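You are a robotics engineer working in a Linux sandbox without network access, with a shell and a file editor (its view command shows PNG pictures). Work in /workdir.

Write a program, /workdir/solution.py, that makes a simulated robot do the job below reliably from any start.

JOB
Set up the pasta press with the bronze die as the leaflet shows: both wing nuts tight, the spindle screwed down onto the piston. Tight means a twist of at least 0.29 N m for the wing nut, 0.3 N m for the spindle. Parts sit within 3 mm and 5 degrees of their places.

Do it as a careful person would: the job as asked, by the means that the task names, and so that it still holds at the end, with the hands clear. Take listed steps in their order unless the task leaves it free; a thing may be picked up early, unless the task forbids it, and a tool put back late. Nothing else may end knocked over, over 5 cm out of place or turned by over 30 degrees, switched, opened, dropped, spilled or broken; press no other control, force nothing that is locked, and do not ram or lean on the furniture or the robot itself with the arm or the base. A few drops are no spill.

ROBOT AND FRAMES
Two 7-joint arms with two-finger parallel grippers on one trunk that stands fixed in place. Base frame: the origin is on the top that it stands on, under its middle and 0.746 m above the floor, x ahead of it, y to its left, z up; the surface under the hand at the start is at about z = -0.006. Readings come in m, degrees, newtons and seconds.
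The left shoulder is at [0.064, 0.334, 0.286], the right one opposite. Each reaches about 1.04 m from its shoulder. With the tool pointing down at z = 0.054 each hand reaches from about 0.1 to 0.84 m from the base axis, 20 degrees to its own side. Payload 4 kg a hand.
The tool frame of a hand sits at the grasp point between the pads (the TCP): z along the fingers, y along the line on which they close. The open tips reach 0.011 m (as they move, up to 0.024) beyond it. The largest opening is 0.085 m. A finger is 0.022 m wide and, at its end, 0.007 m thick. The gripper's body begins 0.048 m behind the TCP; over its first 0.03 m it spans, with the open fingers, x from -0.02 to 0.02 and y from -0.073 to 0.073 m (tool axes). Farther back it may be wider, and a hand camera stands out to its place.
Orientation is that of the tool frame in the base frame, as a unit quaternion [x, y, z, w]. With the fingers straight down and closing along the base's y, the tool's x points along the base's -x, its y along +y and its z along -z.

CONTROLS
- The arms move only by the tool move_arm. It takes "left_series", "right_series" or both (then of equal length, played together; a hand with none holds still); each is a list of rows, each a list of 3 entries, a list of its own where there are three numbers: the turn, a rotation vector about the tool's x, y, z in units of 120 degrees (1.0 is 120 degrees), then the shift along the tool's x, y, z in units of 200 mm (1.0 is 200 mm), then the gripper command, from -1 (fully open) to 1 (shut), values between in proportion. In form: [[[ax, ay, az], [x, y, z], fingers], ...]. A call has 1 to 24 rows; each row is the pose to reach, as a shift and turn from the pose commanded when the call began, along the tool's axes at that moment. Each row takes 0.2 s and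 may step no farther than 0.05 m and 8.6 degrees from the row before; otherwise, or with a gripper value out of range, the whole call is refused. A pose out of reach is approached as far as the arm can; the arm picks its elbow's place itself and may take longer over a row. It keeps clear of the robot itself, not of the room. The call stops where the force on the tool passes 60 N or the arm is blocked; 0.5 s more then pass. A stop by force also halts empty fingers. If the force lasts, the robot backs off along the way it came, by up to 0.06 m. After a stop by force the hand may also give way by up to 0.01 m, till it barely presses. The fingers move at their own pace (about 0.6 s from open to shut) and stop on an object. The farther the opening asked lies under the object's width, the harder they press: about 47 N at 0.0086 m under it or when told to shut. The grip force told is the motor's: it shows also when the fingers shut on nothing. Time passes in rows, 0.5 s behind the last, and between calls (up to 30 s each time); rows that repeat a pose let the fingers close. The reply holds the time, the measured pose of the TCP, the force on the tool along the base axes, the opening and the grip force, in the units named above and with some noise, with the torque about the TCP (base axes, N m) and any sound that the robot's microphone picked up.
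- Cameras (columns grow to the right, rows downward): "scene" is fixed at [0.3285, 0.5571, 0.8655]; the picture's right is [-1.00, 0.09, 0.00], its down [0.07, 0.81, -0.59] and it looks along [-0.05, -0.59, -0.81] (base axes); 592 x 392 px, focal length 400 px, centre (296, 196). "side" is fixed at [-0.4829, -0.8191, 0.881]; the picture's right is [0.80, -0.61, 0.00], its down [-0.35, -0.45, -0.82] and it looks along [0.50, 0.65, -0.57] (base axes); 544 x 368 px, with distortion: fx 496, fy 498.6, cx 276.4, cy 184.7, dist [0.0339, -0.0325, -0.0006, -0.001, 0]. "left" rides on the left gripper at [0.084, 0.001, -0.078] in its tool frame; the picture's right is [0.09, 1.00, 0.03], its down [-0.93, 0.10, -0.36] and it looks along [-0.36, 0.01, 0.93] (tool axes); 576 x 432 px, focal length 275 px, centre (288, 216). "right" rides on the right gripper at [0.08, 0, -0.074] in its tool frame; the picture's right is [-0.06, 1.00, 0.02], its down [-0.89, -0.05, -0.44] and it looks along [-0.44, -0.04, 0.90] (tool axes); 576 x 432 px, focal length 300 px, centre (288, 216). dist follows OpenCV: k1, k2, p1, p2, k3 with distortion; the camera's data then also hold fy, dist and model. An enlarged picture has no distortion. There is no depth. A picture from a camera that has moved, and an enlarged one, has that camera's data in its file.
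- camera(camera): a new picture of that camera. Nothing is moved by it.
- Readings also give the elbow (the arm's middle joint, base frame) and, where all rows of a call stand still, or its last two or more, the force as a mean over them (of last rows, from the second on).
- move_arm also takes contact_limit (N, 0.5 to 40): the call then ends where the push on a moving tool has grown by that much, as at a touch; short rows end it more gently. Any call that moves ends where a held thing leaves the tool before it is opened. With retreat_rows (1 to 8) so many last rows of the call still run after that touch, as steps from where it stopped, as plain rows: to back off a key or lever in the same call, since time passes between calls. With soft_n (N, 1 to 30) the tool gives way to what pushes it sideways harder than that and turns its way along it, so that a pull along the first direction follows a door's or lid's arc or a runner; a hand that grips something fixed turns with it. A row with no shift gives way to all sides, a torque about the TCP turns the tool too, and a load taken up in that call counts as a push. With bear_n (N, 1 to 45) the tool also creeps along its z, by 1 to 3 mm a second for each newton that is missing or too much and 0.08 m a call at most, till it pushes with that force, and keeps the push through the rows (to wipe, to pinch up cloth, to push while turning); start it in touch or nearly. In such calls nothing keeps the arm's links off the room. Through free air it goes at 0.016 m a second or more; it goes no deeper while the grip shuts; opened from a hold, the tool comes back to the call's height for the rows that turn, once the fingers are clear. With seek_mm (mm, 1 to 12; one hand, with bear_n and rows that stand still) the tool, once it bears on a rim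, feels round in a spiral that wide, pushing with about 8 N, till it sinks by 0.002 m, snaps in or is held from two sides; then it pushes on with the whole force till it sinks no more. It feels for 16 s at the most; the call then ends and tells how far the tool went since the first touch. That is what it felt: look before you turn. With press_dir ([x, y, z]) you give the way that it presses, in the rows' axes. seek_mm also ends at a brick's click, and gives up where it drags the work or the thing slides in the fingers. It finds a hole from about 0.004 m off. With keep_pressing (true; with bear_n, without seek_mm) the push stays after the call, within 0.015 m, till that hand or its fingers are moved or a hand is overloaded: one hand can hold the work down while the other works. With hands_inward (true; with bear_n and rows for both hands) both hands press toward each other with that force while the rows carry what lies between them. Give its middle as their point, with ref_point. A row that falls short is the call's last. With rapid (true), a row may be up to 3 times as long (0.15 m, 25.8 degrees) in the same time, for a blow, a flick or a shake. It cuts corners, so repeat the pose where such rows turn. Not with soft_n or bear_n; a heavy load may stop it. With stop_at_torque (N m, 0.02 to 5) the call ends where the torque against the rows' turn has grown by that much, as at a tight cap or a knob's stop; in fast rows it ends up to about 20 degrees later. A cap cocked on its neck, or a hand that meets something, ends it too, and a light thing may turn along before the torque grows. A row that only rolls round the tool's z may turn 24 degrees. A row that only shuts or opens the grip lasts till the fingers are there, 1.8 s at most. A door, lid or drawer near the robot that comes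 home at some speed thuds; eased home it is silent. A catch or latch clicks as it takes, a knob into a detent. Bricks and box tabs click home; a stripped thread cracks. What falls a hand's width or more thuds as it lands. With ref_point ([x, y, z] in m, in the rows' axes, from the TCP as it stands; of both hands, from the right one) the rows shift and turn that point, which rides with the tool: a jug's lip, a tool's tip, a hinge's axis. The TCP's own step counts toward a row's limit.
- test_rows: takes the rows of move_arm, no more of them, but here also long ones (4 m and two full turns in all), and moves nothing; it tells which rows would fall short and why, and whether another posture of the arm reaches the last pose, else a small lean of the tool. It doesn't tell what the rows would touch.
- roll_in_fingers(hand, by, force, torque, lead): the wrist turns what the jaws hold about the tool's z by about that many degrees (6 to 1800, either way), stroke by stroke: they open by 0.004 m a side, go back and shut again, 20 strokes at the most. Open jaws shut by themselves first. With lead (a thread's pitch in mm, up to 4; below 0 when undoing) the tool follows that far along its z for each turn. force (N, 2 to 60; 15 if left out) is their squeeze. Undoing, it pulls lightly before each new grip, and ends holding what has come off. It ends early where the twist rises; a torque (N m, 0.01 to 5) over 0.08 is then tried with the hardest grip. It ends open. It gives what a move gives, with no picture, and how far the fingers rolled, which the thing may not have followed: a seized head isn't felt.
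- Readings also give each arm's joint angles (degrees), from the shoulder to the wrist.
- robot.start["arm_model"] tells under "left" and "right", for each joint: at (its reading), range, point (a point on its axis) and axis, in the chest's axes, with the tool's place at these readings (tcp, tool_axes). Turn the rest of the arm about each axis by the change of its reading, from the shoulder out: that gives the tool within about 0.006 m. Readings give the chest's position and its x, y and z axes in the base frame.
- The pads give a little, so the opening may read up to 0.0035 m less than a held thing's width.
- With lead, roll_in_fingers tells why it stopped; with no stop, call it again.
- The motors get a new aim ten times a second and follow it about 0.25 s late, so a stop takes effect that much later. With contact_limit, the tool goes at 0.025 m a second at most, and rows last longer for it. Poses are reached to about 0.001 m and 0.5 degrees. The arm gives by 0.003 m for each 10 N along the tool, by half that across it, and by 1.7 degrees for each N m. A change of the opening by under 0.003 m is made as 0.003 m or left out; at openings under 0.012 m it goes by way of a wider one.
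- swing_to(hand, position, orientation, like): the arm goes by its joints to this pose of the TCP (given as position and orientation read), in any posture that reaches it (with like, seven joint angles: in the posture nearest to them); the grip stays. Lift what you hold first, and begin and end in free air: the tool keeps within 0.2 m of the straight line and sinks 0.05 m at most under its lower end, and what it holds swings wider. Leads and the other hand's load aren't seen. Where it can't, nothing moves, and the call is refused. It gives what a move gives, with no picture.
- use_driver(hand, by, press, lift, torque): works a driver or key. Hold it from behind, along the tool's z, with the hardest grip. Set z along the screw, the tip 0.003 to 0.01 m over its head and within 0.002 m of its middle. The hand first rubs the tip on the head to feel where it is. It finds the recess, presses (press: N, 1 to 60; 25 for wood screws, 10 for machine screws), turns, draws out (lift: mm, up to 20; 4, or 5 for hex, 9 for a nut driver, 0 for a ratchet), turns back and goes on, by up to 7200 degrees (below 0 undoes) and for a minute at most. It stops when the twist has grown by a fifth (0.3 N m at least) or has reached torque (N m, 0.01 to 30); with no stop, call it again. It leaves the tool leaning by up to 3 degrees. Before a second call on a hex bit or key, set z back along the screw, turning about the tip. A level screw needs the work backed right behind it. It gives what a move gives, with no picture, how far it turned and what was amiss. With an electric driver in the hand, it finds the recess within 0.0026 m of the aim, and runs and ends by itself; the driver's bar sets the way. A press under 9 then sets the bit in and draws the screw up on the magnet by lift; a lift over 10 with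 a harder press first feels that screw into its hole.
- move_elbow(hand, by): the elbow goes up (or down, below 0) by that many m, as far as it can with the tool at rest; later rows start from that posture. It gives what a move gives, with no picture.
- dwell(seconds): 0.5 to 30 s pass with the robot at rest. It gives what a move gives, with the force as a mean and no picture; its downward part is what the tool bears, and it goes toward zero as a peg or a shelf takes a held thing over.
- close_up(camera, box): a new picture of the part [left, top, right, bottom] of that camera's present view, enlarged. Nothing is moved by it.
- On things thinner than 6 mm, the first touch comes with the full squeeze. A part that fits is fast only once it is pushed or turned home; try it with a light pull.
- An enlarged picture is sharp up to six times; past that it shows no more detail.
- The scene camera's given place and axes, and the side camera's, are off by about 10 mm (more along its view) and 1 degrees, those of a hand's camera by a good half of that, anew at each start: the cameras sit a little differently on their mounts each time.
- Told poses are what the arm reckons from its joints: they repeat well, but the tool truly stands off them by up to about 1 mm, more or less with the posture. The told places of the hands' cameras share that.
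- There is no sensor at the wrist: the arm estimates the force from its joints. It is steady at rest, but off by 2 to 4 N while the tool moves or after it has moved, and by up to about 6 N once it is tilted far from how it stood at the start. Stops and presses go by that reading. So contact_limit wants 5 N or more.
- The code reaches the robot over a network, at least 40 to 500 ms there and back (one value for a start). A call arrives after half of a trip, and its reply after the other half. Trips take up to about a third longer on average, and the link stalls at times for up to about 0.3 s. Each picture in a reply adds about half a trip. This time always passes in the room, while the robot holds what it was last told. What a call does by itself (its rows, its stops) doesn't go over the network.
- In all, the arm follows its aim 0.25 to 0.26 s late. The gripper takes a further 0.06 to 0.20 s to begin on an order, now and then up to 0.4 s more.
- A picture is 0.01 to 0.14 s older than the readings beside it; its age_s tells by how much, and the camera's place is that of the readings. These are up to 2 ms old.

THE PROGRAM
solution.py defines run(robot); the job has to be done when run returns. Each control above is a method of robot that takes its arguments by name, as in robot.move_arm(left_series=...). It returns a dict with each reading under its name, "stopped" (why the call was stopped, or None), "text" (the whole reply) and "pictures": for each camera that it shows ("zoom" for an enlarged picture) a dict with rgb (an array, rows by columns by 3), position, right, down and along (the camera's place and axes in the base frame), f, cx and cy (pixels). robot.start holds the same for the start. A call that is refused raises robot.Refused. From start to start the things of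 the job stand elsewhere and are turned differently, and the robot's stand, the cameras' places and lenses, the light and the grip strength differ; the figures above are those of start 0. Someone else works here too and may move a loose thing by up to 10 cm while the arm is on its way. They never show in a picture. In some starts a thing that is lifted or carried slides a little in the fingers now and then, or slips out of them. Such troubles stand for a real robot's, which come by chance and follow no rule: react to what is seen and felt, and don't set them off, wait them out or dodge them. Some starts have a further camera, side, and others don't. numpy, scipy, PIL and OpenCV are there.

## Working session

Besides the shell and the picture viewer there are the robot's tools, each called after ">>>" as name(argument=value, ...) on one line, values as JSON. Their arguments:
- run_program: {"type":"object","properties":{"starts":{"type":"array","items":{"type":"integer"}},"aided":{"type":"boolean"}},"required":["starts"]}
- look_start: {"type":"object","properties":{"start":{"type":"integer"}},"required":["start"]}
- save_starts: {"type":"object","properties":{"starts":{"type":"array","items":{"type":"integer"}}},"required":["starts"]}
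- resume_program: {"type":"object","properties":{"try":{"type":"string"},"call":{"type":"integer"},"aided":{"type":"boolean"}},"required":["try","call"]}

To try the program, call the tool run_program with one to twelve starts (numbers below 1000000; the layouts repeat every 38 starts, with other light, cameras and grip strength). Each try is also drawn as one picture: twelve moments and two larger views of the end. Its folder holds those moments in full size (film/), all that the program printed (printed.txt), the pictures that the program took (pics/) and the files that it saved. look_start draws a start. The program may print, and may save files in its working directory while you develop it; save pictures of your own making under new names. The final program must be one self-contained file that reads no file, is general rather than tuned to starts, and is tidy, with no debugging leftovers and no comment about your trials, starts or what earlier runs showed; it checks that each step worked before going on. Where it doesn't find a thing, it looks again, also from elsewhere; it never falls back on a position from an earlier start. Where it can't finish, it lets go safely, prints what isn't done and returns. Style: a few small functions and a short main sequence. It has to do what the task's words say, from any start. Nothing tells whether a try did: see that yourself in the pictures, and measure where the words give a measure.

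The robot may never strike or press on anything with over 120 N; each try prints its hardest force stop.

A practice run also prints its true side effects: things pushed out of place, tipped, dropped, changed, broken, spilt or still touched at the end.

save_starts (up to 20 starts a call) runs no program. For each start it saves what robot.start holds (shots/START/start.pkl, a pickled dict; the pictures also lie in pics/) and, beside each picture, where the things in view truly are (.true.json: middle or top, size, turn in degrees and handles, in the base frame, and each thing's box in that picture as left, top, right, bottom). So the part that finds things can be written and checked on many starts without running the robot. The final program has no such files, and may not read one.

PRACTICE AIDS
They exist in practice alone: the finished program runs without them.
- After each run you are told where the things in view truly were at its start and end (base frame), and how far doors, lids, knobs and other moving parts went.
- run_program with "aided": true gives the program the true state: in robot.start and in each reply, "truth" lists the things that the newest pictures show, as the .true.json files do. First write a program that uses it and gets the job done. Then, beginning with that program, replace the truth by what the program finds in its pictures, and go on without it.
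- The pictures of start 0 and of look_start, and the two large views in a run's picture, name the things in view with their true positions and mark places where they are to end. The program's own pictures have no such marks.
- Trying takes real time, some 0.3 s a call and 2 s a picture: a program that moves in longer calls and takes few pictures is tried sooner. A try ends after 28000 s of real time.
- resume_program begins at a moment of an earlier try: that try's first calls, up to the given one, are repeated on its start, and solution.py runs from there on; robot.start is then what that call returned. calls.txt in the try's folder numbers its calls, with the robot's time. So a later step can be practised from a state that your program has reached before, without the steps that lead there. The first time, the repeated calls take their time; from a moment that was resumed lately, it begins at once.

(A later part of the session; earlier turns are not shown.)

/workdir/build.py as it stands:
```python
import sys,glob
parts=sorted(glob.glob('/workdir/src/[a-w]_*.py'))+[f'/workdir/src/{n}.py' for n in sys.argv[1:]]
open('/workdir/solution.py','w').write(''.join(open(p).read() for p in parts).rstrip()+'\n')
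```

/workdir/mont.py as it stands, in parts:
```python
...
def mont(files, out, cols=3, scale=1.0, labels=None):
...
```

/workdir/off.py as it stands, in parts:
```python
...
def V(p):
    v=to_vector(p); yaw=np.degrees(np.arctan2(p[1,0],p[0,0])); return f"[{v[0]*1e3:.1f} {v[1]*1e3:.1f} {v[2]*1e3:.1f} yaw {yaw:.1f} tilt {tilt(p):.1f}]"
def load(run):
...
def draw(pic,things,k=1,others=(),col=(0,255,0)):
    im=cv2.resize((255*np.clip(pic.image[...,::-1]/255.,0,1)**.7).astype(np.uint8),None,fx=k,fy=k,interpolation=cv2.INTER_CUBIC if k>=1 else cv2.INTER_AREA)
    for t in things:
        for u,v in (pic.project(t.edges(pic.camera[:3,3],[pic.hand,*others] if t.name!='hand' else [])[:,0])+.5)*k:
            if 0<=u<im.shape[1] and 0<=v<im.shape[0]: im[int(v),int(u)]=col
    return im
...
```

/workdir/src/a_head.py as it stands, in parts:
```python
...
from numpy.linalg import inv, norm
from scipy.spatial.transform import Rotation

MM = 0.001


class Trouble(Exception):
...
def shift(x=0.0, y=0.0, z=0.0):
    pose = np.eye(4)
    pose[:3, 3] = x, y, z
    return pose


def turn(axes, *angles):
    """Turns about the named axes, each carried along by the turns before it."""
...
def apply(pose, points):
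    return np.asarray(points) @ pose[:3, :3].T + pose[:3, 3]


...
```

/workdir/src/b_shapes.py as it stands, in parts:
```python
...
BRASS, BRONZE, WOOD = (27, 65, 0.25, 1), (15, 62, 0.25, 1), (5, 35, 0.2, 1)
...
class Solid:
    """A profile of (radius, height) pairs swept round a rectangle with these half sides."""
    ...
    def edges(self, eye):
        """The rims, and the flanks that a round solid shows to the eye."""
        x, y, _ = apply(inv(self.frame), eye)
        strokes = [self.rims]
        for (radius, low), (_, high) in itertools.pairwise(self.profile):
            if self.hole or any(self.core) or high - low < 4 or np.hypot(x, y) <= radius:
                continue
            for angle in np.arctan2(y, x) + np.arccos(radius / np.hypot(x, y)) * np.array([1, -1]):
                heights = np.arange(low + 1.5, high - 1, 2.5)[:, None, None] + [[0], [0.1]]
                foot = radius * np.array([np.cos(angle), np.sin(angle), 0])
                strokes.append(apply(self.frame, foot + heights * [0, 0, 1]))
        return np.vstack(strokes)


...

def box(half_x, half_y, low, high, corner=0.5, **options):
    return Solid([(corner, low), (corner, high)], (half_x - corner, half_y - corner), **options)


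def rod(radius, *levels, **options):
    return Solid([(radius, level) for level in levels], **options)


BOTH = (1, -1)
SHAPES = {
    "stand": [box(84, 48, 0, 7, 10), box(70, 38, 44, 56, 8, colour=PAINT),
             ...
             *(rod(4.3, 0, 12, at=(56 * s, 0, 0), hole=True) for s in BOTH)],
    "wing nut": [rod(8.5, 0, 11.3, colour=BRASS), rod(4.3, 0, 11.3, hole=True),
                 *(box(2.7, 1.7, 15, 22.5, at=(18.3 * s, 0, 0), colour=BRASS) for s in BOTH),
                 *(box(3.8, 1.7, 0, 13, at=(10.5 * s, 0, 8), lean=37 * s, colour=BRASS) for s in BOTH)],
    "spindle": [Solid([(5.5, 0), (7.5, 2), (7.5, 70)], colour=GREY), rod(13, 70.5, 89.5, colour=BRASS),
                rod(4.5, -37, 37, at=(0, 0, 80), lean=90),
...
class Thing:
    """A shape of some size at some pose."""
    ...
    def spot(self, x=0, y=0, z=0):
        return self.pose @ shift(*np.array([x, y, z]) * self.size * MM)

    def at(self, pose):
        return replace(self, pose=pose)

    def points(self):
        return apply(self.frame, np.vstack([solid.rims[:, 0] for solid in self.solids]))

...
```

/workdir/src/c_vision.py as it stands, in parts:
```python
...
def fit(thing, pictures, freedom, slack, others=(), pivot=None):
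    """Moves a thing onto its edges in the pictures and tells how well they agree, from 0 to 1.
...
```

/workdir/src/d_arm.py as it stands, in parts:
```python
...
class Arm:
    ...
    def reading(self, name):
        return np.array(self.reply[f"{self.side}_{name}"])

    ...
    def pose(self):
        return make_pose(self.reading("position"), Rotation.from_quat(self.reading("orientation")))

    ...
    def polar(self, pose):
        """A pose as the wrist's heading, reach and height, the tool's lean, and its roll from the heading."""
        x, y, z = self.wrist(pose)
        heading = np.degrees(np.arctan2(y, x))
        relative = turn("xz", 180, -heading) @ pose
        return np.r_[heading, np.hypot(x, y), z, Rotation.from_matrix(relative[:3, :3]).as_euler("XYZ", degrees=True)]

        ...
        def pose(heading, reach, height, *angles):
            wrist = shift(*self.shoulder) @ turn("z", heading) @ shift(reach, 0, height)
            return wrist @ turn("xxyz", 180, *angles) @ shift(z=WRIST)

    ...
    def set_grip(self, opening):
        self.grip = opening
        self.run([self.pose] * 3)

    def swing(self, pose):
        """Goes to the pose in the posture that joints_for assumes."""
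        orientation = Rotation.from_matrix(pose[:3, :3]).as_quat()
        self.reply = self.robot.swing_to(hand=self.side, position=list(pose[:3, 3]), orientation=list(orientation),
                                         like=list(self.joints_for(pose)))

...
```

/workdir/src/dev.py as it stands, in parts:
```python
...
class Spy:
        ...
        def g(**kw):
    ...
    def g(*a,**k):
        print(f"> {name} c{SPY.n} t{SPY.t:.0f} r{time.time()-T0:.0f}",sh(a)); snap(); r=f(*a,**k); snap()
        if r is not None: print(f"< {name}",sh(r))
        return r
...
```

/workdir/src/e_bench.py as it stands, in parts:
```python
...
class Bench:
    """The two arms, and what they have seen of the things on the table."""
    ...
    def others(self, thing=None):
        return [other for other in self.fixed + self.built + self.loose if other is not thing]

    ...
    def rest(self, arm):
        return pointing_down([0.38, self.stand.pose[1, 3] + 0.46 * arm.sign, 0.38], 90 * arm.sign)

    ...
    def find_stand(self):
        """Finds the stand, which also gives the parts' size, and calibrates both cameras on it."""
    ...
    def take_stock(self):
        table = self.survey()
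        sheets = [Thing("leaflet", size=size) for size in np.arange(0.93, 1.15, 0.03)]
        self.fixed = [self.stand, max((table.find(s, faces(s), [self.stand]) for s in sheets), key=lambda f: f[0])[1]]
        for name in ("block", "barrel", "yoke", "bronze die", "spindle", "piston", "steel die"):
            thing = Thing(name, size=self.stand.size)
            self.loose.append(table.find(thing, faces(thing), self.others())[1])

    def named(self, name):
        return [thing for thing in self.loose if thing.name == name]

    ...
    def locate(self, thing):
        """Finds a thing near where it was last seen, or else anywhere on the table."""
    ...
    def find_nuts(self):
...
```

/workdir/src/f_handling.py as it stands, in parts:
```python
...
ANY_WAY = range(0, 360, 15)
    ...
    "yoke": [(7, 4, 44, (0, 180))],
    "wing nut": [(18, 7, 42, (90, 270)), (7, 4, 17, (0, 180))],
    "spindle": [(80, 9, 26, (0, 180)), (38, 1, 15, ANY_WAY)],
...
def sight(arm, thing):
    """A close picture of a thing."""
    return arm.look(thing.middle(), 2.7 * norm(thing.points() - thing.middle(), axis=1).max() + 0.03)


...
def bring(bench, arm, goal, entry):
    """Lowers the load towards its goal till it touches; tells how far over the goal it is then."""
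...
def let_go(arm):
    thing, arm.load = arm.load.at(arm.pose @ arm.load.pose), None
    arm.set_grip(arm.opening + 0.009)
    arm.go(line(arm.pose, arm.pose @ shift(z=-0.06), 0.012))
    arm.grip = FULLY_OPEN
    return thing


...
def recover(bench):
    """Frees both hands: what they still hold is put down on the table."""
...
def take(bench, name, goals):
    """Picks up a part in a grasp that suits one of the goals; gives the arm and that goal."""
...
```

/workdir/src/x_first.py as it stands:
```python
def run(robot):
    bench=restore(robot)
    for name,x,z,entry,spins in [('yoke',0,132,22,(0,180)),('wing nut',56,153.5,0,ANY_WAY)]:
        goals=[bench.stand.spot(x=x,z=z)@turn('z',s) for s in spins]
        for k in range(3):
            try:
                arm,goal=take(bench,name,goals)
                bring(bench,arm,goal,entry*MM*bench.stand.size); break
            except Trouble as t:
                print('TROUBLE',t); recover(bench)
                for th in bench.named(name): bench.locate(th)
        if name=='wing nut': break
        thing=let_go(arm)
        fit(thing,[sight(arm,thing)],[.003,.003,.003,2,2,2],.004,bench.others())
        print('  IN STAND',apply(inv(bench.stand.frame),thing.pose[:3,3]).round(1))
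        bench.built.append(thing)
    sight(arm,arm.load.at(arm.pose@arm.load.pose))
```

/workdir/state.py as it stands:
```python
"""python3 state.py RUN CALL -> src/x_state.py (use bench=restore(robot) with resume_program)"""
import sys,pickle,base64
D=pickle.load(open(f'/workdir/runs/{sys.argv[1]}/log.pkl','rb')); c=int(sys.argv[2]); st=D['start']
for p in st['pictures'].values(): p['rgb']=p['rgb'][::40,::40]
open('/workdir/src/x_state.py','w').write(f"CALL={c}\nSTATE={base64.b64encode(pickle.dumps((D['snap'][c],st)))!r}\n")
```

View /workdir/v/a.png

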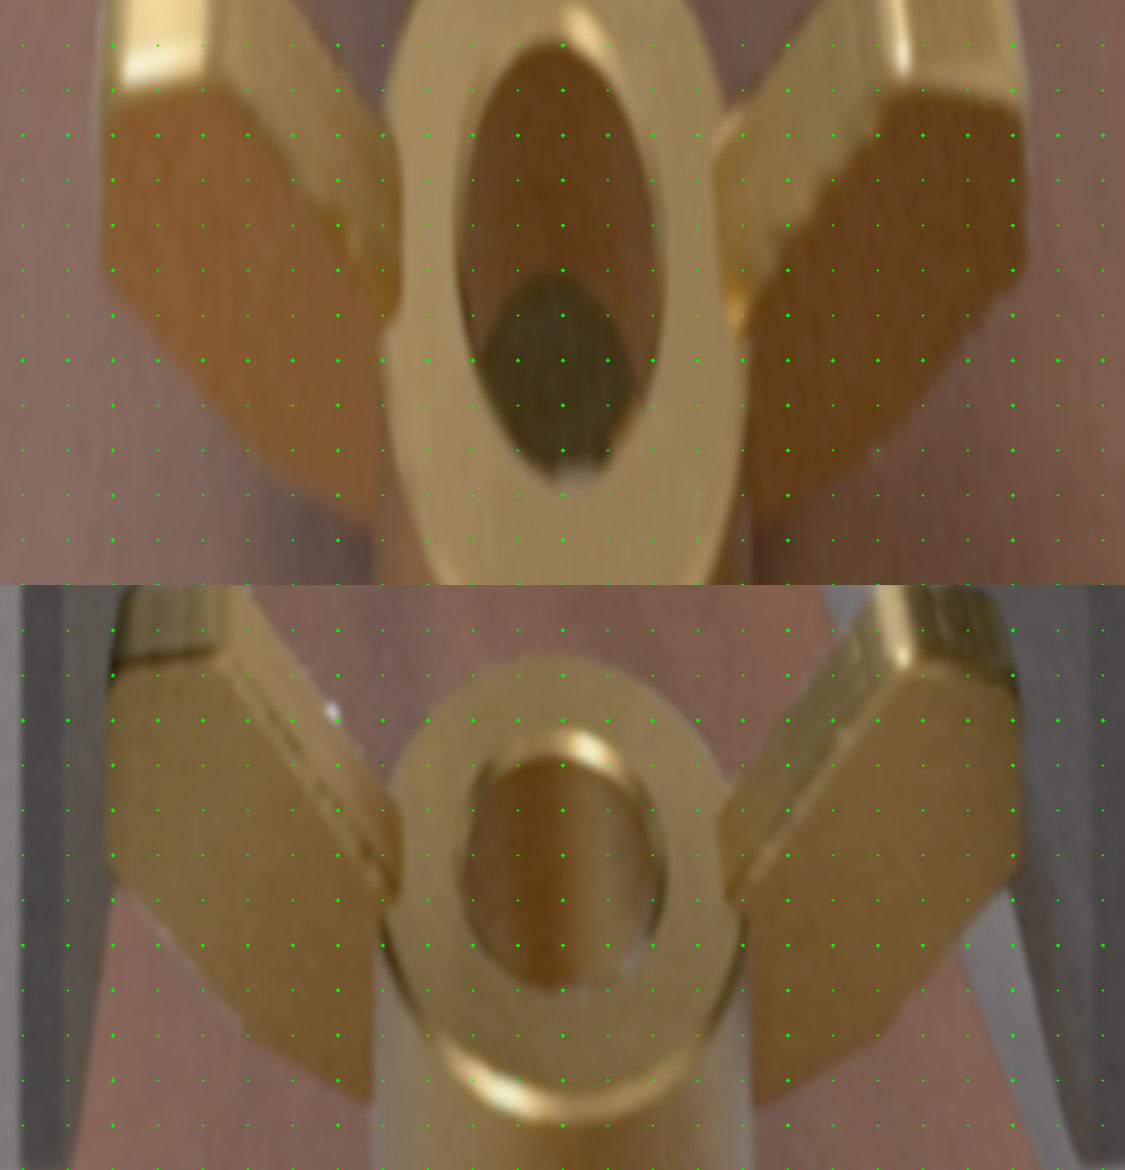

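```bash
cd /workdir && python3 - <<'EOF'
p='src/b_shapes.py'; s=open(p).read()
s=s.replace('''def box(half_x''','''class Plate(Solid):
    """A convex outline of (x, z) corners, as thick as the core is wide."""

    @functools.cached_property
    def sides(self):
        return ConvexHull(self.profile).equations.T

    def distance(self, points):
        return np.maximum((points[..., ::2] @ self.sides[:2] + self.sides[2]).max(axis=-1), abs(points[..., 1]) - self.core[1])

    @functools.cached_property
    def rims(self):
        corners = np.arange(len(self.profile))
        stops = np.arange(0.1, len(corners), 0.2)[:, None] + [0, 0.01]
        x, z = (np.interp(stops, corners, side, period=len(corners)) for side in (self.radii, self.levels))
        return np.vstack([np.dstack([x, np.full(x.shape, s * self.core[1]), z]) for s in BOTH])


def box(half_x''')
a=s.index('    "wing nut": ['); b=s.index('    "spindle": [')
s=s[:a]+'''    "wing nut": [Solid([(8.5, 0), (8.5, 11.2), (7.8, 12)], colour=BRASS), rod(4.3, 0, 12, hole=True),
                 *(Plate(np.array(WING) * (s, 1), (0, 1.7), colour=BRASS) for s in BOTH)],
'''+s[b:]
s=s.replace('BOTH = (1, -1)\n','WING = [(7, 2), (14, 6), (20.4, 13.5), (20.4, 21.3), (15.2, 22.5), (7, 11.5)]\n')
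s=s.replace('''        strokes = [self.rims]
''','''        strokes = [self.rims]
''')
open(p,'w').write(s)
p='src/a_head.py'; s=open(p).read()
s=s.replace('MM = 0.001\n','MM = 0.001\nBOTH = (1, -1)\n').replace('from scipy.spatial.transform','from scipy.spatial import ConvexHull\nfrom scipy.spatial.transform')
open(p,'w').write(s)
p='src/f_handling.py'; s=open(p).read()
s=s.replace('(18, 7, 42,','(18, 8, 41,')
open(p,'w').write(s)
EOF
cat > refit.py <<'EOF'
from off import *
arms,P=load(sys.argv[1]); ims=[]
for i in map(int,sys.argv[2:]):
    f=load.fits[i]; th=Thing(*f['thing']); O=[Thing(*o) for o in f['others']]
    q=fit(th,[P[k] for k in f['pics']],f['freedom'],f['slack'],O,f['pivot']); print(i,round(f['q'],2),V(f['out'][1]),'->',round(q,2),V(th.pose))
    ims.append(draw(P[f['pics'][-1]],[th],1,O))
mont(ims,'v/a.png',3)
EOF
python3 refit.py 016_start0 11 12 13; python3 refit.py 015_start0 6 7
sed -i "s/\[('yoke',0,132,22,(0,180)),/[/" src/x_first.py; python3 state.py 016_start0 213; python3 build.py x_state x_first dev; head -3 runs/016_start0/calls.txt; sed -n 211,214p runs/016_start0/calls.txt
```

```text
11 0.49 [248.3 -236.1 26.1 yaw 2.2 tilt 0.0] -> 0.66 [248.3 -236.2 26.5 yaw 2.1 tilt 0.0]
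12 0.49 [248.4 -235.8 25.7 yaw 2.7 tilt 0.0] -> 0.67 [248.4 -236.1 26.2 yaw 2.1 tilt 0.0]
13 0.39 [247.3 -234.5 65.5 yaw 2.4 tilt 1.2] -> 0.54 [247.4 -235.1 66.1 yaw 2.3 tilt 0.6]
6 0.66 [247.9 -236.3 26.4 yaw 2.3 tilt 0.0] -> 0.66 [248.0 -236.2 26.6 yaw 2.2 tilt 0.0]
7 0.57 [242.2 -284.2 26.3 yaw 11.9 tilt 0.0] -> 0.64 [242.4 -284.1 26.6 yaw 11.7 tilt 0.0]
1 3.3 s swing_to
2 8.1 s swing_to
3 8.4 s test_rows
211 399.9 s move_arm
212 402.1 s move_arm
213 402.5 s close_up
214 404.0 s test_rows
```

>>> resume_program(try="016_start0", call=213)

```text
start 0: the program ran to its end; ended at 430 s after 17 calls; force stops 0; side effects: press nut0 is still touched; picture: runs/017_start0/film.png
truly, at the start (base frame, m): bronze die middle [0.089, 0.075, 0.001], turned 174.0 degrees; loaded barrel middle [0.406, 0.305, 0.03], turned 147.0 degrees; piston middle [0.391, 0.14, 0.011], turned 81.0 degrees; yoke middle [0.38, -0.106, 0.008], turned -52.0 degrees; wing nut middle [0.248, -0.236, 0.037], turned -178.0 degrees; wing nut middle [0.243, -0.284, 0.037], turned 12.0 degrees; spindle middle [0.173, -0.332, 0.004], turned 64.0 degrees; flour bag middle [0.552, -0.428, 0.093]; leaflet middle [0.588, 0.045, 0.12], turned -100.0 degrees; flour bag middle [0.565, -0.576, 0.093]; parts block middle [0.245, -0.209, 0.014], turned -75.0 degrees; steel ribbon die middle [0.377, 0.222, 0.001], turned -55.0 degrees
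truly, at the end (base frame, m): loaded barrel middle [0.254, 0.06, 0.084], turned 94.0 degrees; piston middle [0.254, 0.06, 0.114], turned 46.0 degrees; yoke middle [0.358, -0.009, 0.008], turned -59.0 degrees; wing nut middle [0.259, 0.114, 0.149], turned -141.0 degrees; wing nut middle [0.243, -0.284, 0.037], turned 12.0 degrees; spindle middle [0.173, -0.332, 0.004], turned 64.0 degrees; steel ribbon die middle [0.377, 0.222, 0.001], turned -55.0 degrees; leaflet middle [0.588, 0.045, 0.12], turned -100.0 degrees; flour bag middle [0.552, -0.428, 0.093]; parts block middle [0.245, -0.209, 0.014], turned -75.0 degrees; flour bag middle [0.565, -0.576, 0.093]
```

```bash
cd /workdir && cut -c1-260 $(ls -d runs/* | tail -1)/printed.txt | grep -v 'stand p'
```

```text
> plan c213 t0 r85  wing nut[247.9 -236.3 26.4 yaw 2.3 tilt 0.0]  
< plan grasp left w39 [-0.0 -0.0 32.3 yaw -90.0 tilt 180.0] [258.4 114.5 140.4 yaw 39.2 tilt 0.0]
> pick c214 t0 r87  wing nut[247.9 -236.3 26.4 yaw 2.3 tilt 0.0] grasp left w39 [-0.0 -0.0 32.3 yaw -90.0 tilt 180.0]
   fit#0 wing nut p[0] q=0.66 [248.5 -236.1 26.5 yaw 2.2 tilt 0.0] moved [0.6 0.2 0.1] s=0.956
   fit#1 wing nut p[1] q=0.66 [248.3 -236.2 26.4 yaw 2.0 tilt 0.0] moved [-0.1 -0.1 -0. ] s=0.956
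   c219 t413 l {'contact_limit': 8} [248.3 -236.3 58.6 yaw -87.7 tilt 179.7] F[-1.0, -0.1, 0.3] T[-0.06, -0.15, 0.18] w50.8 g0.1  
   fit#2 wing nut p[2] q=0.55 [248.5 -235.6 66.5 yaw 2.3 tilt 0.3] moved [-0.1  0.4  0. ] s=0.956
> bring c222 t417 r98   [258.4 114.5 140.4 yaw 39.2 tilt 0.0] 0.0000
   fit#3 wing nut p[3] q=0.70 [259.2 114.9 165.3 yaw 38.9 tilt 0.3] moved [-0.1 -0.   0.2] s=0.956
   fit#4 wing nut p[4] q=0.70 [258.2 113.9 145.9 yaw 39.5 tilt 0.2] moved [-0.1 -0.2 -0.2] s=0.956
   c229 t430 l {'contact_limit': 8} [258.9 114.2 171.1 yaw -50.8 tilt 179.3] F[1.2, 1.2, 0.5] T[-0.34, 0.13, 0.13] w40.0 g46.9 stopped in row 8 (left hand): the force on the tool changed by as much as was asked; the c 
< bring -0.0019
END c230 t430 r113
                                                                                                                                                                                                                                                                    
```

```bash
cd /workdir && cat > src/x_first.py <<'EOF'
def about(arm,centre,angle): 
    c=shift(*centre[:3,3]); return c@turn('z',-angle)@inv(c)@arm.pose
def screw(arm,goal,pitch):
    w=arm.opening
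    for stroke in range(22):
        for k in range(6):
            arm.run([shift(z=-pitch*a/360)@about(arm,goal,a) for a in (15,30)],bear_n=5)
            if abs(arm.reading('torque')[2])>0.7: return
        if stroke in(0,4): sight(arm,arm.load.at(arm.pose@arm.load.pose))
        arm.set_grip(w+.007)
        arm.run([about(arm,goal,-a) for a in np.linspace(0,180,24)[1:]],stop_at_torque=2)
        arm.set_grip(w-.012)
def run(robot):
    bench=Bench(robot)
    for arm in bench.arms: arm.swing(bench.rest(arm))
    bench.find_stand(); bench.take_stock(); bench.find_nuts()
    for name,x,z,entry,spins in [('bronze die',0,51,5,ANY_WAY),('barrel',0,56,9,ANY_WAY),('piston',0,107,25,ANY_WAY),('yoke',0,132,22,(0,180)),('wing nut',56,153.5,0,ANY_WAY)]:
        goals=[bench.stand.spot(x=x,z=z)@turn('z',s) for s in spins]
        for k in range(4):
            try:
                arm,goal=take(bench,name,goals)
                if name=='wing nut': goal=min(goals,key=lambda g:abs(arm.polar(g@inv(arm.load.pose))[5]+90))
                bring(bench,arm,goal,entry*MM*bench.stand.size); break
            except Trouble as t:
                print('TROUBLE',t); recover(bench)
                for th in bench.named(name): bench.locate(th)
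        if name=='wing nut': screw(arm,goal,.00125)
        thing=let_go(arm)
        fit(thing,[sight(arm,thing)],[.003,.003,.003,2,2,2],.004,bench.others())
        print('  IN STAND',apply(inv(bench.stand.frame),thing.pose[:3,3]).round(1))
        bench.built.append(thing)
EOF
python3 build.py x_first dev
```

```text
(no output)
```

>>> run_program(starts=[2,3])

```text
start 2: the program ran to its end; ended at 512 s after 342 calls; force stops 0; side effects: none; picture: runs/018_start2/film.png
truly, at the start (base frame, m): bronze die middle [0.264, 0.282, -0.002], turned -136.0 degrees; loaded barrel middle [0.061, 0.205, 0.029], turned -78.0 degrees; piston middle [0.387, 0.115, 0.009], turned -56.0 degrees; yoke middle [0.319, -0.349, 0.006], turned -121.0 degrees; wing nut middle [0.43, -0.288, 0.036], turned 149.0 degrees; wing nut middle [0.431, -0.353, 0.036], turned 48.0 degrees; spindle middle [0.291, -0.145, 0.002], turned -90.0 degrees; leaflet middle [0.564, 0.093, 0.119], turned -82.0 degrees; parts block middle [0.434, -0.263, 0.012], turned -83.0 degrees; steel ribbon die middle [0.359, 0.246, -0.002], turned -126.0 degrees
truly, at the end (base frame, m): bronze die middle [0.297, 0.015, 0.049], turned -163.0 degrees; loaded barrel middle [0.298, 0.015, 0.085], turned 17.0 degrees; piston middle [0.298, 0.015, 0.133], turned -83.0 degrees; yoke middle [0.127, 0.153, 0.006], turned -103.0 degrees; wing nut middle [0.43, -0.288, 0.036], turned 149.0 degrees; wing nut middle [0.431, -0.353, 0.036], turned 48.0 degrees; spindle middle [0.291, -0.145, 0.002], turned -90.0 degrees; steel ribbon die middle [0.359, 0.246, -0.002], turned -126.0 degrees; leaflet middle [0.564, 0.093, 0.119], turned -82.0 degrees

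start 3: the program ran to its end; ended at 817 s after 446 calls; force stops 0; side effects: none; picture: runs/018_start3/film.png
truly, at the start (base frame, m): bronze die middle [0.214, 0.377, 0.0], turned 8.0 degrees; loaded barrel middle [0.344, 0.187, 0.029], turned 168.0 degrees; piston middle [0.43, 0.34, 0.01], turned 29.0 degrees; yoke middle [0.058, -0.134, 0.007], turned 164.0 degrees; wing nut middle [0.34, -0.152, 0.036], turned 151.0 degrees; wing nut middle [0.329, -0.232, 0.036], turned -33.0 degrees; spindle middle [0.319, 0.096, 0.004], turned -130.0 degrees; leaflet middle [0.561, -0.024, 0.133], turned -93.0 degrees; parts block middle [0.343, -0.16, 0.013], turned -92.0 degrees; steel ribbon die middle [0.333, 0.303, 0.0], turned -130.0 degrees
truly, at the end (base frame, m): bronze die middle [0.229, 0.072, 0.048], turned -160.0 degrees; loaded barrel middle [0.229, 0.073, 0.082], turned 131.0 degrees; piston middle [0.229, 0.073, 0.129], turned -64.0 degrees; yoke middle [0.15, -0.118, 0.007], turned 105.0 degrees; wing nut middle [0.34, -0.152, 0.036], turned 151.0 degrees; wing nut middle [0.329, -0.232, 0.036], turned -33.0 degrees; spindle middle [0.319, 0.096, 0.004], turned -130.0 degrees; parts block middle [0.343, -0.16, 0.013], turned -92.0 degrees; flour bag middle [0.584, -0.351, 0.098]; flour bag middle [0.551, -0.526, 0.098]
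```

```bash
cd /workdir && cat > lg.sh <<'EOF'
#!/bin/bash
# compact log view: lg.sh RUN [extra grep -v pattern]
grep -v "find \|stand p\|^  File\|^    [a-z~^ ]\|^< plan\|^> let_go\|^> plan${2:+\\|$2}" /workdir/runs/$1/printed.txt | sed "s/stopped in row \([0-9]*\) ([a-z]* hand): the force on the tool changed.*/STOP\1/; s/ s=[01]\.[0-9]*//; s/{'contact_limit': 8}/cl/; s/ yaw / y/g; s/ tilt / t/g" | cut -c1-190
EOF
chmod +x lg.sh; ./lg.sh 018_start2 | head -90
```

```text
   fit#6 wing nut p[24, 25] q=0.68 [429.5 -287.5 24.3 y148.5 t0.0] moved [0.4 0.2 0.2]
   fit#7 wing nut p[24, 25] q=0.66 [430.4 -352.9 24.1 y47.6 t0.0] moved [ 0.3  0.3 -0.1]
> pick c91 t149 r141  bronze die[265.5 281.4 -10.0 y0.0 t0.0] grasp right w50 [0.0 0.0 27.2 y75.0 t180.0]
   fit#8 bronze die p[26] q=0.87 [264.2 282.1 -9.7 y-0.3 t0.0] moved [-1.3  0.7  0.2]
   fit#9 bronze die p[27] q=0.86 [264.4 281.8 -9.5 y-0.2 t0.0] moved [ 0.2 -0.3  0.2]
   c97 t164 r cl [264.5 281.7 18.1 y75.0 t179.8] F[0.5, -0.7, 0.1] T[0.0, 0.19, 0.01] w62.4 g0.1  
   fit#10 bronze die p[28] q=0.84 [264.8 281.8 30.3 y0.0 t0.5] moved [ 0.5 -0.3 -0.1]
> bring c100 t168 r155   [297.5 15.4 41.2 y-26.6 t0.0] 0.0050
   fit#11 bronze die p[29] q=0.86 [296.5 15.0 71.4 y-26.8 t0.3] moved [ 0.  -0.2  0.2]
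   fit#12 bronze die p[30] q=0.88 [296.9 15.6 51.2 y-26.7 t0.2] moved [-0.1  0.2 -0.4]
   c110 t181 r cl [297.1 15.2 68.7 y48.2 t179.5] F[0.6, 0.8, -1.0] T[-0.03, 0.15, 0.02] w49.6 g61.6 STOP10
< bring 0.0002
< let_go bronze die[297.3 15.0 41.4 y-26.7 t0.2]
   fit#13 bronze die p[32] q=0.93 [297.5 15.6 41.7 y-26.8 t0.2] moved [0.2 0.6 0.3]
  IN STAND [ 0.2 -0.  51.5]
> pick c114 t185 r176  barrel[61.5 205.4 -10.0 y0.0 t0.0] grasp right w56 [0.0 -0.0 76.2 y-45.0 t180.0]
   fit#14 barrel p[33] q=0.86 [60.7 204.9 -9.8 y0.6 t0.0] moved [-0.8 -0.5  0.2]
   fit#15 barrel p[34] q=0.85 [60.8 204.8 -9.7 y-0.9 t0.0] moved [ 0.1 -0.1  0.1]
   c120 t199 r cl [60.7 205.3 66.5 y-45.7 t179.7] F[0.4, -1.3, 1.9] T[0.32, 0.16, -0.01] w68.3 g0.1  
   fit#16 barrel p[35] q=0.81 [60.7 205.5 30.9 y-1.2 t0.1] moved [0.3 0.4 0.4]
> bring c123 t202 r191   [297.5 15.4 46.2 y93.4 t0.0] 0.0090
   fit#17 barrel p[36] q=0.86 [297.3 15.1 80.3 y92.9 t0.2] moved [ 0.4  0.5 -0. ]
   fit#18 barrel p[37] q=0.87 [296.3 15.4 60.4 y93.3 t0.3] moved [-0.4 -0.2 -0.3]
   c133 t218 r cl [296.8 14.8 122.6 y49.6 t179.6] F[1.0, -2.3, -1.2] T[0.39, 0.2, -0.13] w55.2 g61.4 STOP13
< bring 0.0003
< let_go barrel[297.1 15.2 46.5 y93.6 t0.1]
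   fit#19 barrel p[39] q=0.89 [297.2 15.6 46.4 y93.6 t0.1] moved [ 0.2  0.4 -0.1]
  IN STAND [ 0.2  0.2 56.2]
> pick c139 t231 r221  piston[387.5 115.4 -10.0 y0.0 t0.0] grasp left w14 [0.0 -0.0 45.4 y-30.0 t180.0]
   fit#20 piston p[40] q=0.81 [387.5 115.4 -10.0 y-0.2 t0.0] moved [ 0.1 -0.1 -0. ]
   fit#21 piston p[41] q=0.77 [387.5 115.4 -9.9 y-0.4 t0.0] moved [-0.   0.1  0.1]
   c144 t240 l cl [387.9 115.4 35.2 y-30.1 t179.7] F[-0.5, 0.0, 0.8] T[0.16, 0.1, 0.13] w26.3 g0.1  
   fit#22 piston p[42] q=0.72 [387.6 115.7 31.3 y-0.4 t1.0] moved [0.3 0.8 0.2]
> bring c147 t243 r232   [297.5 15.4 97.4 y-26.6 t0.0] 0.0251
   fit#23 piston p[43] q=0.77 [297.1 14.9 147.1 y-26.6 t0.1] moved [-0.4  0.   0.1]
   fit#24 piston p[44] q=0.78 [297.9 16.2 127.1 y-26.5 t0.1] moved [ 0.2 -0.3  0. ]
   c154 t253 l cl [297.8 14.5 160.1 y-56.7 t179.2] F[0.4, 0.8, -0.7] T[-0.3, 0.11, 0.15] w14.0 g60.9 STOP12
< bring 0.0179
< let_go piston[298.3 14.4 115.3 y-27.0 t0.2]
   fit#25 piston p[46] q=0.82 [298.3 14.0 115.8 y-27.1 t0.9] moved [ 0.  -0.5  0.5]
  IN STAND [ -1.5  -0.8 125.3]
> relay c157 t256 r247  yoke[317.5 -350.6 -10.0 y60.0 t0.0]
> pick c161 t265 r253  yoke[317.5 -350.6 -10.0 y60.0 t0.0] grasp right w44 [0.0 -0.0 25.1 y-0.0 t180.0]
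   fit#26 yoke p[47] q=0.86 [319.0 -349.2 -9.4 y58.8 t0.0] moved [1.6 1.4 0.5]
   fit#27 yoke p[48] q=0.87 [318.9 -348.9 -9.5 y58.8 t0.0] moved [-0.2  0.3 -0. ]
   c166 t274 r cl [318.6 -349.9 15.9 y58.8 t179.7] F[0.7, -1.2, 1.0] T[0.23, 0.07, -0.02] w56.3 g0.2  
   c167 t274 r cl [319.4 -349.1 15.9 y58.8 t179.7] F[0.1, -1.3, 0.9] T[0.21, 0.07, -0.03] w56.3 g0.0  
   fit#28 yoke p[49] q=0.85 [318.7 -348.3 30.7 y58.9 t0.1] moved [ 0.5 -0.4  0.1]
> bring c170 t278 r266   [137.5 145.4 -10.0 y75.0 t0.0] 
   fit#29 yoke p[50] q=0.84 [137.8 145.7 14.5 y74.9 t0.2] moved [0.1 0.3 0.4]
   fit#30 yoke p[51] q=0.86 [137.5 145.6 -4.7 y74.9 t0.2] moved [-0.  -0.5 -0.4]
   c178 t292 r cl [137.4 145.2 15.9 y75.1 t179.8] F[1.4, -1.5, -1.6] T[0.27, 0.21, 0.01] w44.0 g61.7 STOP6
< bring 0.0006
< let_go yoke[137.4 144.8 -9.4 y74.8 t0.2]
< relay yoke[137.4 144.8 -9.4 y74.8 t0.2]
> relay c180 t295 r292  yoke[137.4 144.8 -9.4 y74.8 t0.2]
> pick c181 t295 r294  yoke[137.4 144.8 -9.4 y74.8 t0.2] grasp right w44 [0.0 -0.0 25.1 y-0.0 t180.0]
   fit#31 yoke p[53] q=0.04 [131.8 141.5 -9.4 y73.4 t0.2] moved [-5.6 -3.4 -0. ]
TROUBLE the yoke is no longer where it was
> recover c183 t298 r297 
   fit#32 yoke p[54, 55] q=0.51 [185.7 148.1 -9.5 y162.2 t0.0] moved [0.4 0.1 0.5]
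> relay c189 t309 r309  yoke[185.7 148.1 -9.5 y162.2 t0.0]
> pick c190 t309 r311  yoke[185.7 148.1 -9.5 y162.2 t0.0] grasp right w44 [0.0 -0.0 25.1 y-0.0 t180.0]
   fit#33 yoke p[56] q=0.84 [185.5 147.9 -9.5 y162.2 t0.0] moved [-0.2 -0.2  0. ]
   fit#34 yoke p[57] q=0.83 [185.6 147.9 -9.4 y162.2 t0.0] moved [ 0.2 -0.   0. ]
   c195 t321 r cl [185.6 148.3 16.1 y162.2 t179.9] F[0.1, -0.7, 0.7] T[0.16, 0.01, 0.11] w56.3 g0.0  
   fit#35 yoke p[58] q=0.80 [185.8 148.6 30.4 y162.1 t0.1] moved [ 0.2  0.9 -0.3]
> bring c198 t324 r323   [137.5 145.4 -10.0 y75.0 t0.0] 
   fit#36 yoke p[59] q=0.85 [137.3 145.8 15.1 y75.2 t0.2] moved [-0.2  0.5  0.6]
   fit#37 yoke p[60] q=0.85 [137.4 145.1 -5.5 y74.7 t0.2] moved [-0.3 -0.4 -0.2]
   c206 t334 r cl [138.0 146.1 16.1 y75.2 t179.9] F[0.5, -0.6, -1.1] T[0.14, 0.23, -0.01] w44.0 g61.7 STOP6
< bring 0.0006
< let_go yoke[138.0 146.0 -9.3 y75.2 t0.1]
< relay yoke[138.0 146.0 -9.3 y75.2 t0.1]
> relay c208 t337 r340  yoke[138.0 146.0 -9.3 y75.2 t0.1]
> pick c209 t337 r342  yoke[138.0 146.0 -9.3 y75.2 t0.1] grasp right w44 [0.0 -0.0 25.1 y-0.0 t180.0]
   fit#38 yoke p[62] q=0.43 [142.0 140.9 -9.6 y75.4 t0.1] moved [ 4.  -5.2 -0.2]
   fit#39 yoke p[63] q=0.44 [142.1 140.4 -9.7 y75.6 t0.1] moved [ 0.2 -0.5 -0.2]
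   c214 t345 r cl [143.1 140.7 15.4 y75.6 t179.5] F[1.2, -0.8, 1.3] T[0.05, 0.28, -0.03] w56.3 g0.1  
   c215 t346 r cl [141.5 140.3 15.1 y75.6 t179.6] F[1.4, -1.0, 1.4] T[0.12, 0.28, 0.02] w56.3 g0.1  
   fit#40 yoke p[64] q=0.41 [141.9 139.8 30.4 y75.5 t0.4] moved [-0.2  0.   0. ]
> bring c218 t349 r352   [137.5 145.4 -10.0 y75.0 t0.0] 
   fit#41 yoke p[65] q=0.42 [137.9 145.2 14.8 y74.9 t0.3] moved [ 0.4 -0.1 -0. ]
   fit#42 yoke p[66] q=0.41 [137.2 146.6 -4.7 y75.4 t0.1] moved [-0.5  0.6 -0.1]
   c225 t356 r cl [137.4 145.3 15.7 y75.0 t179.5] F[1.0, -0.6, -2.7] T[0.12, 0.29, 0.12] w47.6 g61.4 STOP7
< bring 0.0005
< let_go yoke[137.5 145.8 -9.5 y74.8 t0.4]
< relay yoke[137.5 145.8 -9.5 y74.8 t0.4]
> relay c227 t360 r363  yoke[137.5 145.8 -9.5 y74.8 t0.4]
> pick c228 t360 r365  yoke[137.5 145.8 -9.5 y74.8 t0.4] grasp right w44 [0.0 -0.0 25.1 y-0.0 t180.0]
```

```bash
cd /workdir && wc -l src/*.py && cat build.py lg.sh
```

```text
   84 src/a_head.py
  171 src/b_shapes.py
  206 src/c_vision.py
  155 src/d_arm.py
   77 src/dev.py
  170 src/e_bench.py
  173 src/f_handling.py
   10 src/x_exp.py
   31 src/x_first.py
    2 src/x_state.py
   15 src/x_survey.py
   23 src/x_swing.py
 1117 total
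import sys,glob
parts=sorted(glob.glob('/workdir/src/[a-w]_*.py'))+[f'/workdir/src/{n}.py' for n in sys.argv[1:]]
open('/workdir/solution.py','w').write(''.join(open(p).read() for p in parts).rstrip()+'\n')
#!/bin/bash
# compact log view: lg.sh RUN [extra grep -v pattern]
grep -v "find \|stand p\|^  File\|^    [a-z~^ ]\|^< plan\|^> let_go\|^> plan${2:+\\|$2}" /workdir/runs/$1/printed.txt | sed "s/stopped in row \([0-9]*\) ([a-z]* hand): the force on the tool changed.*/STOP\1/; s/ s=[01]\.[0-9]*//; s/{'contact_limit': 8}/cl/; s/ yaw / y/g; s/ tilt / t/g" | cut -c1-190
```

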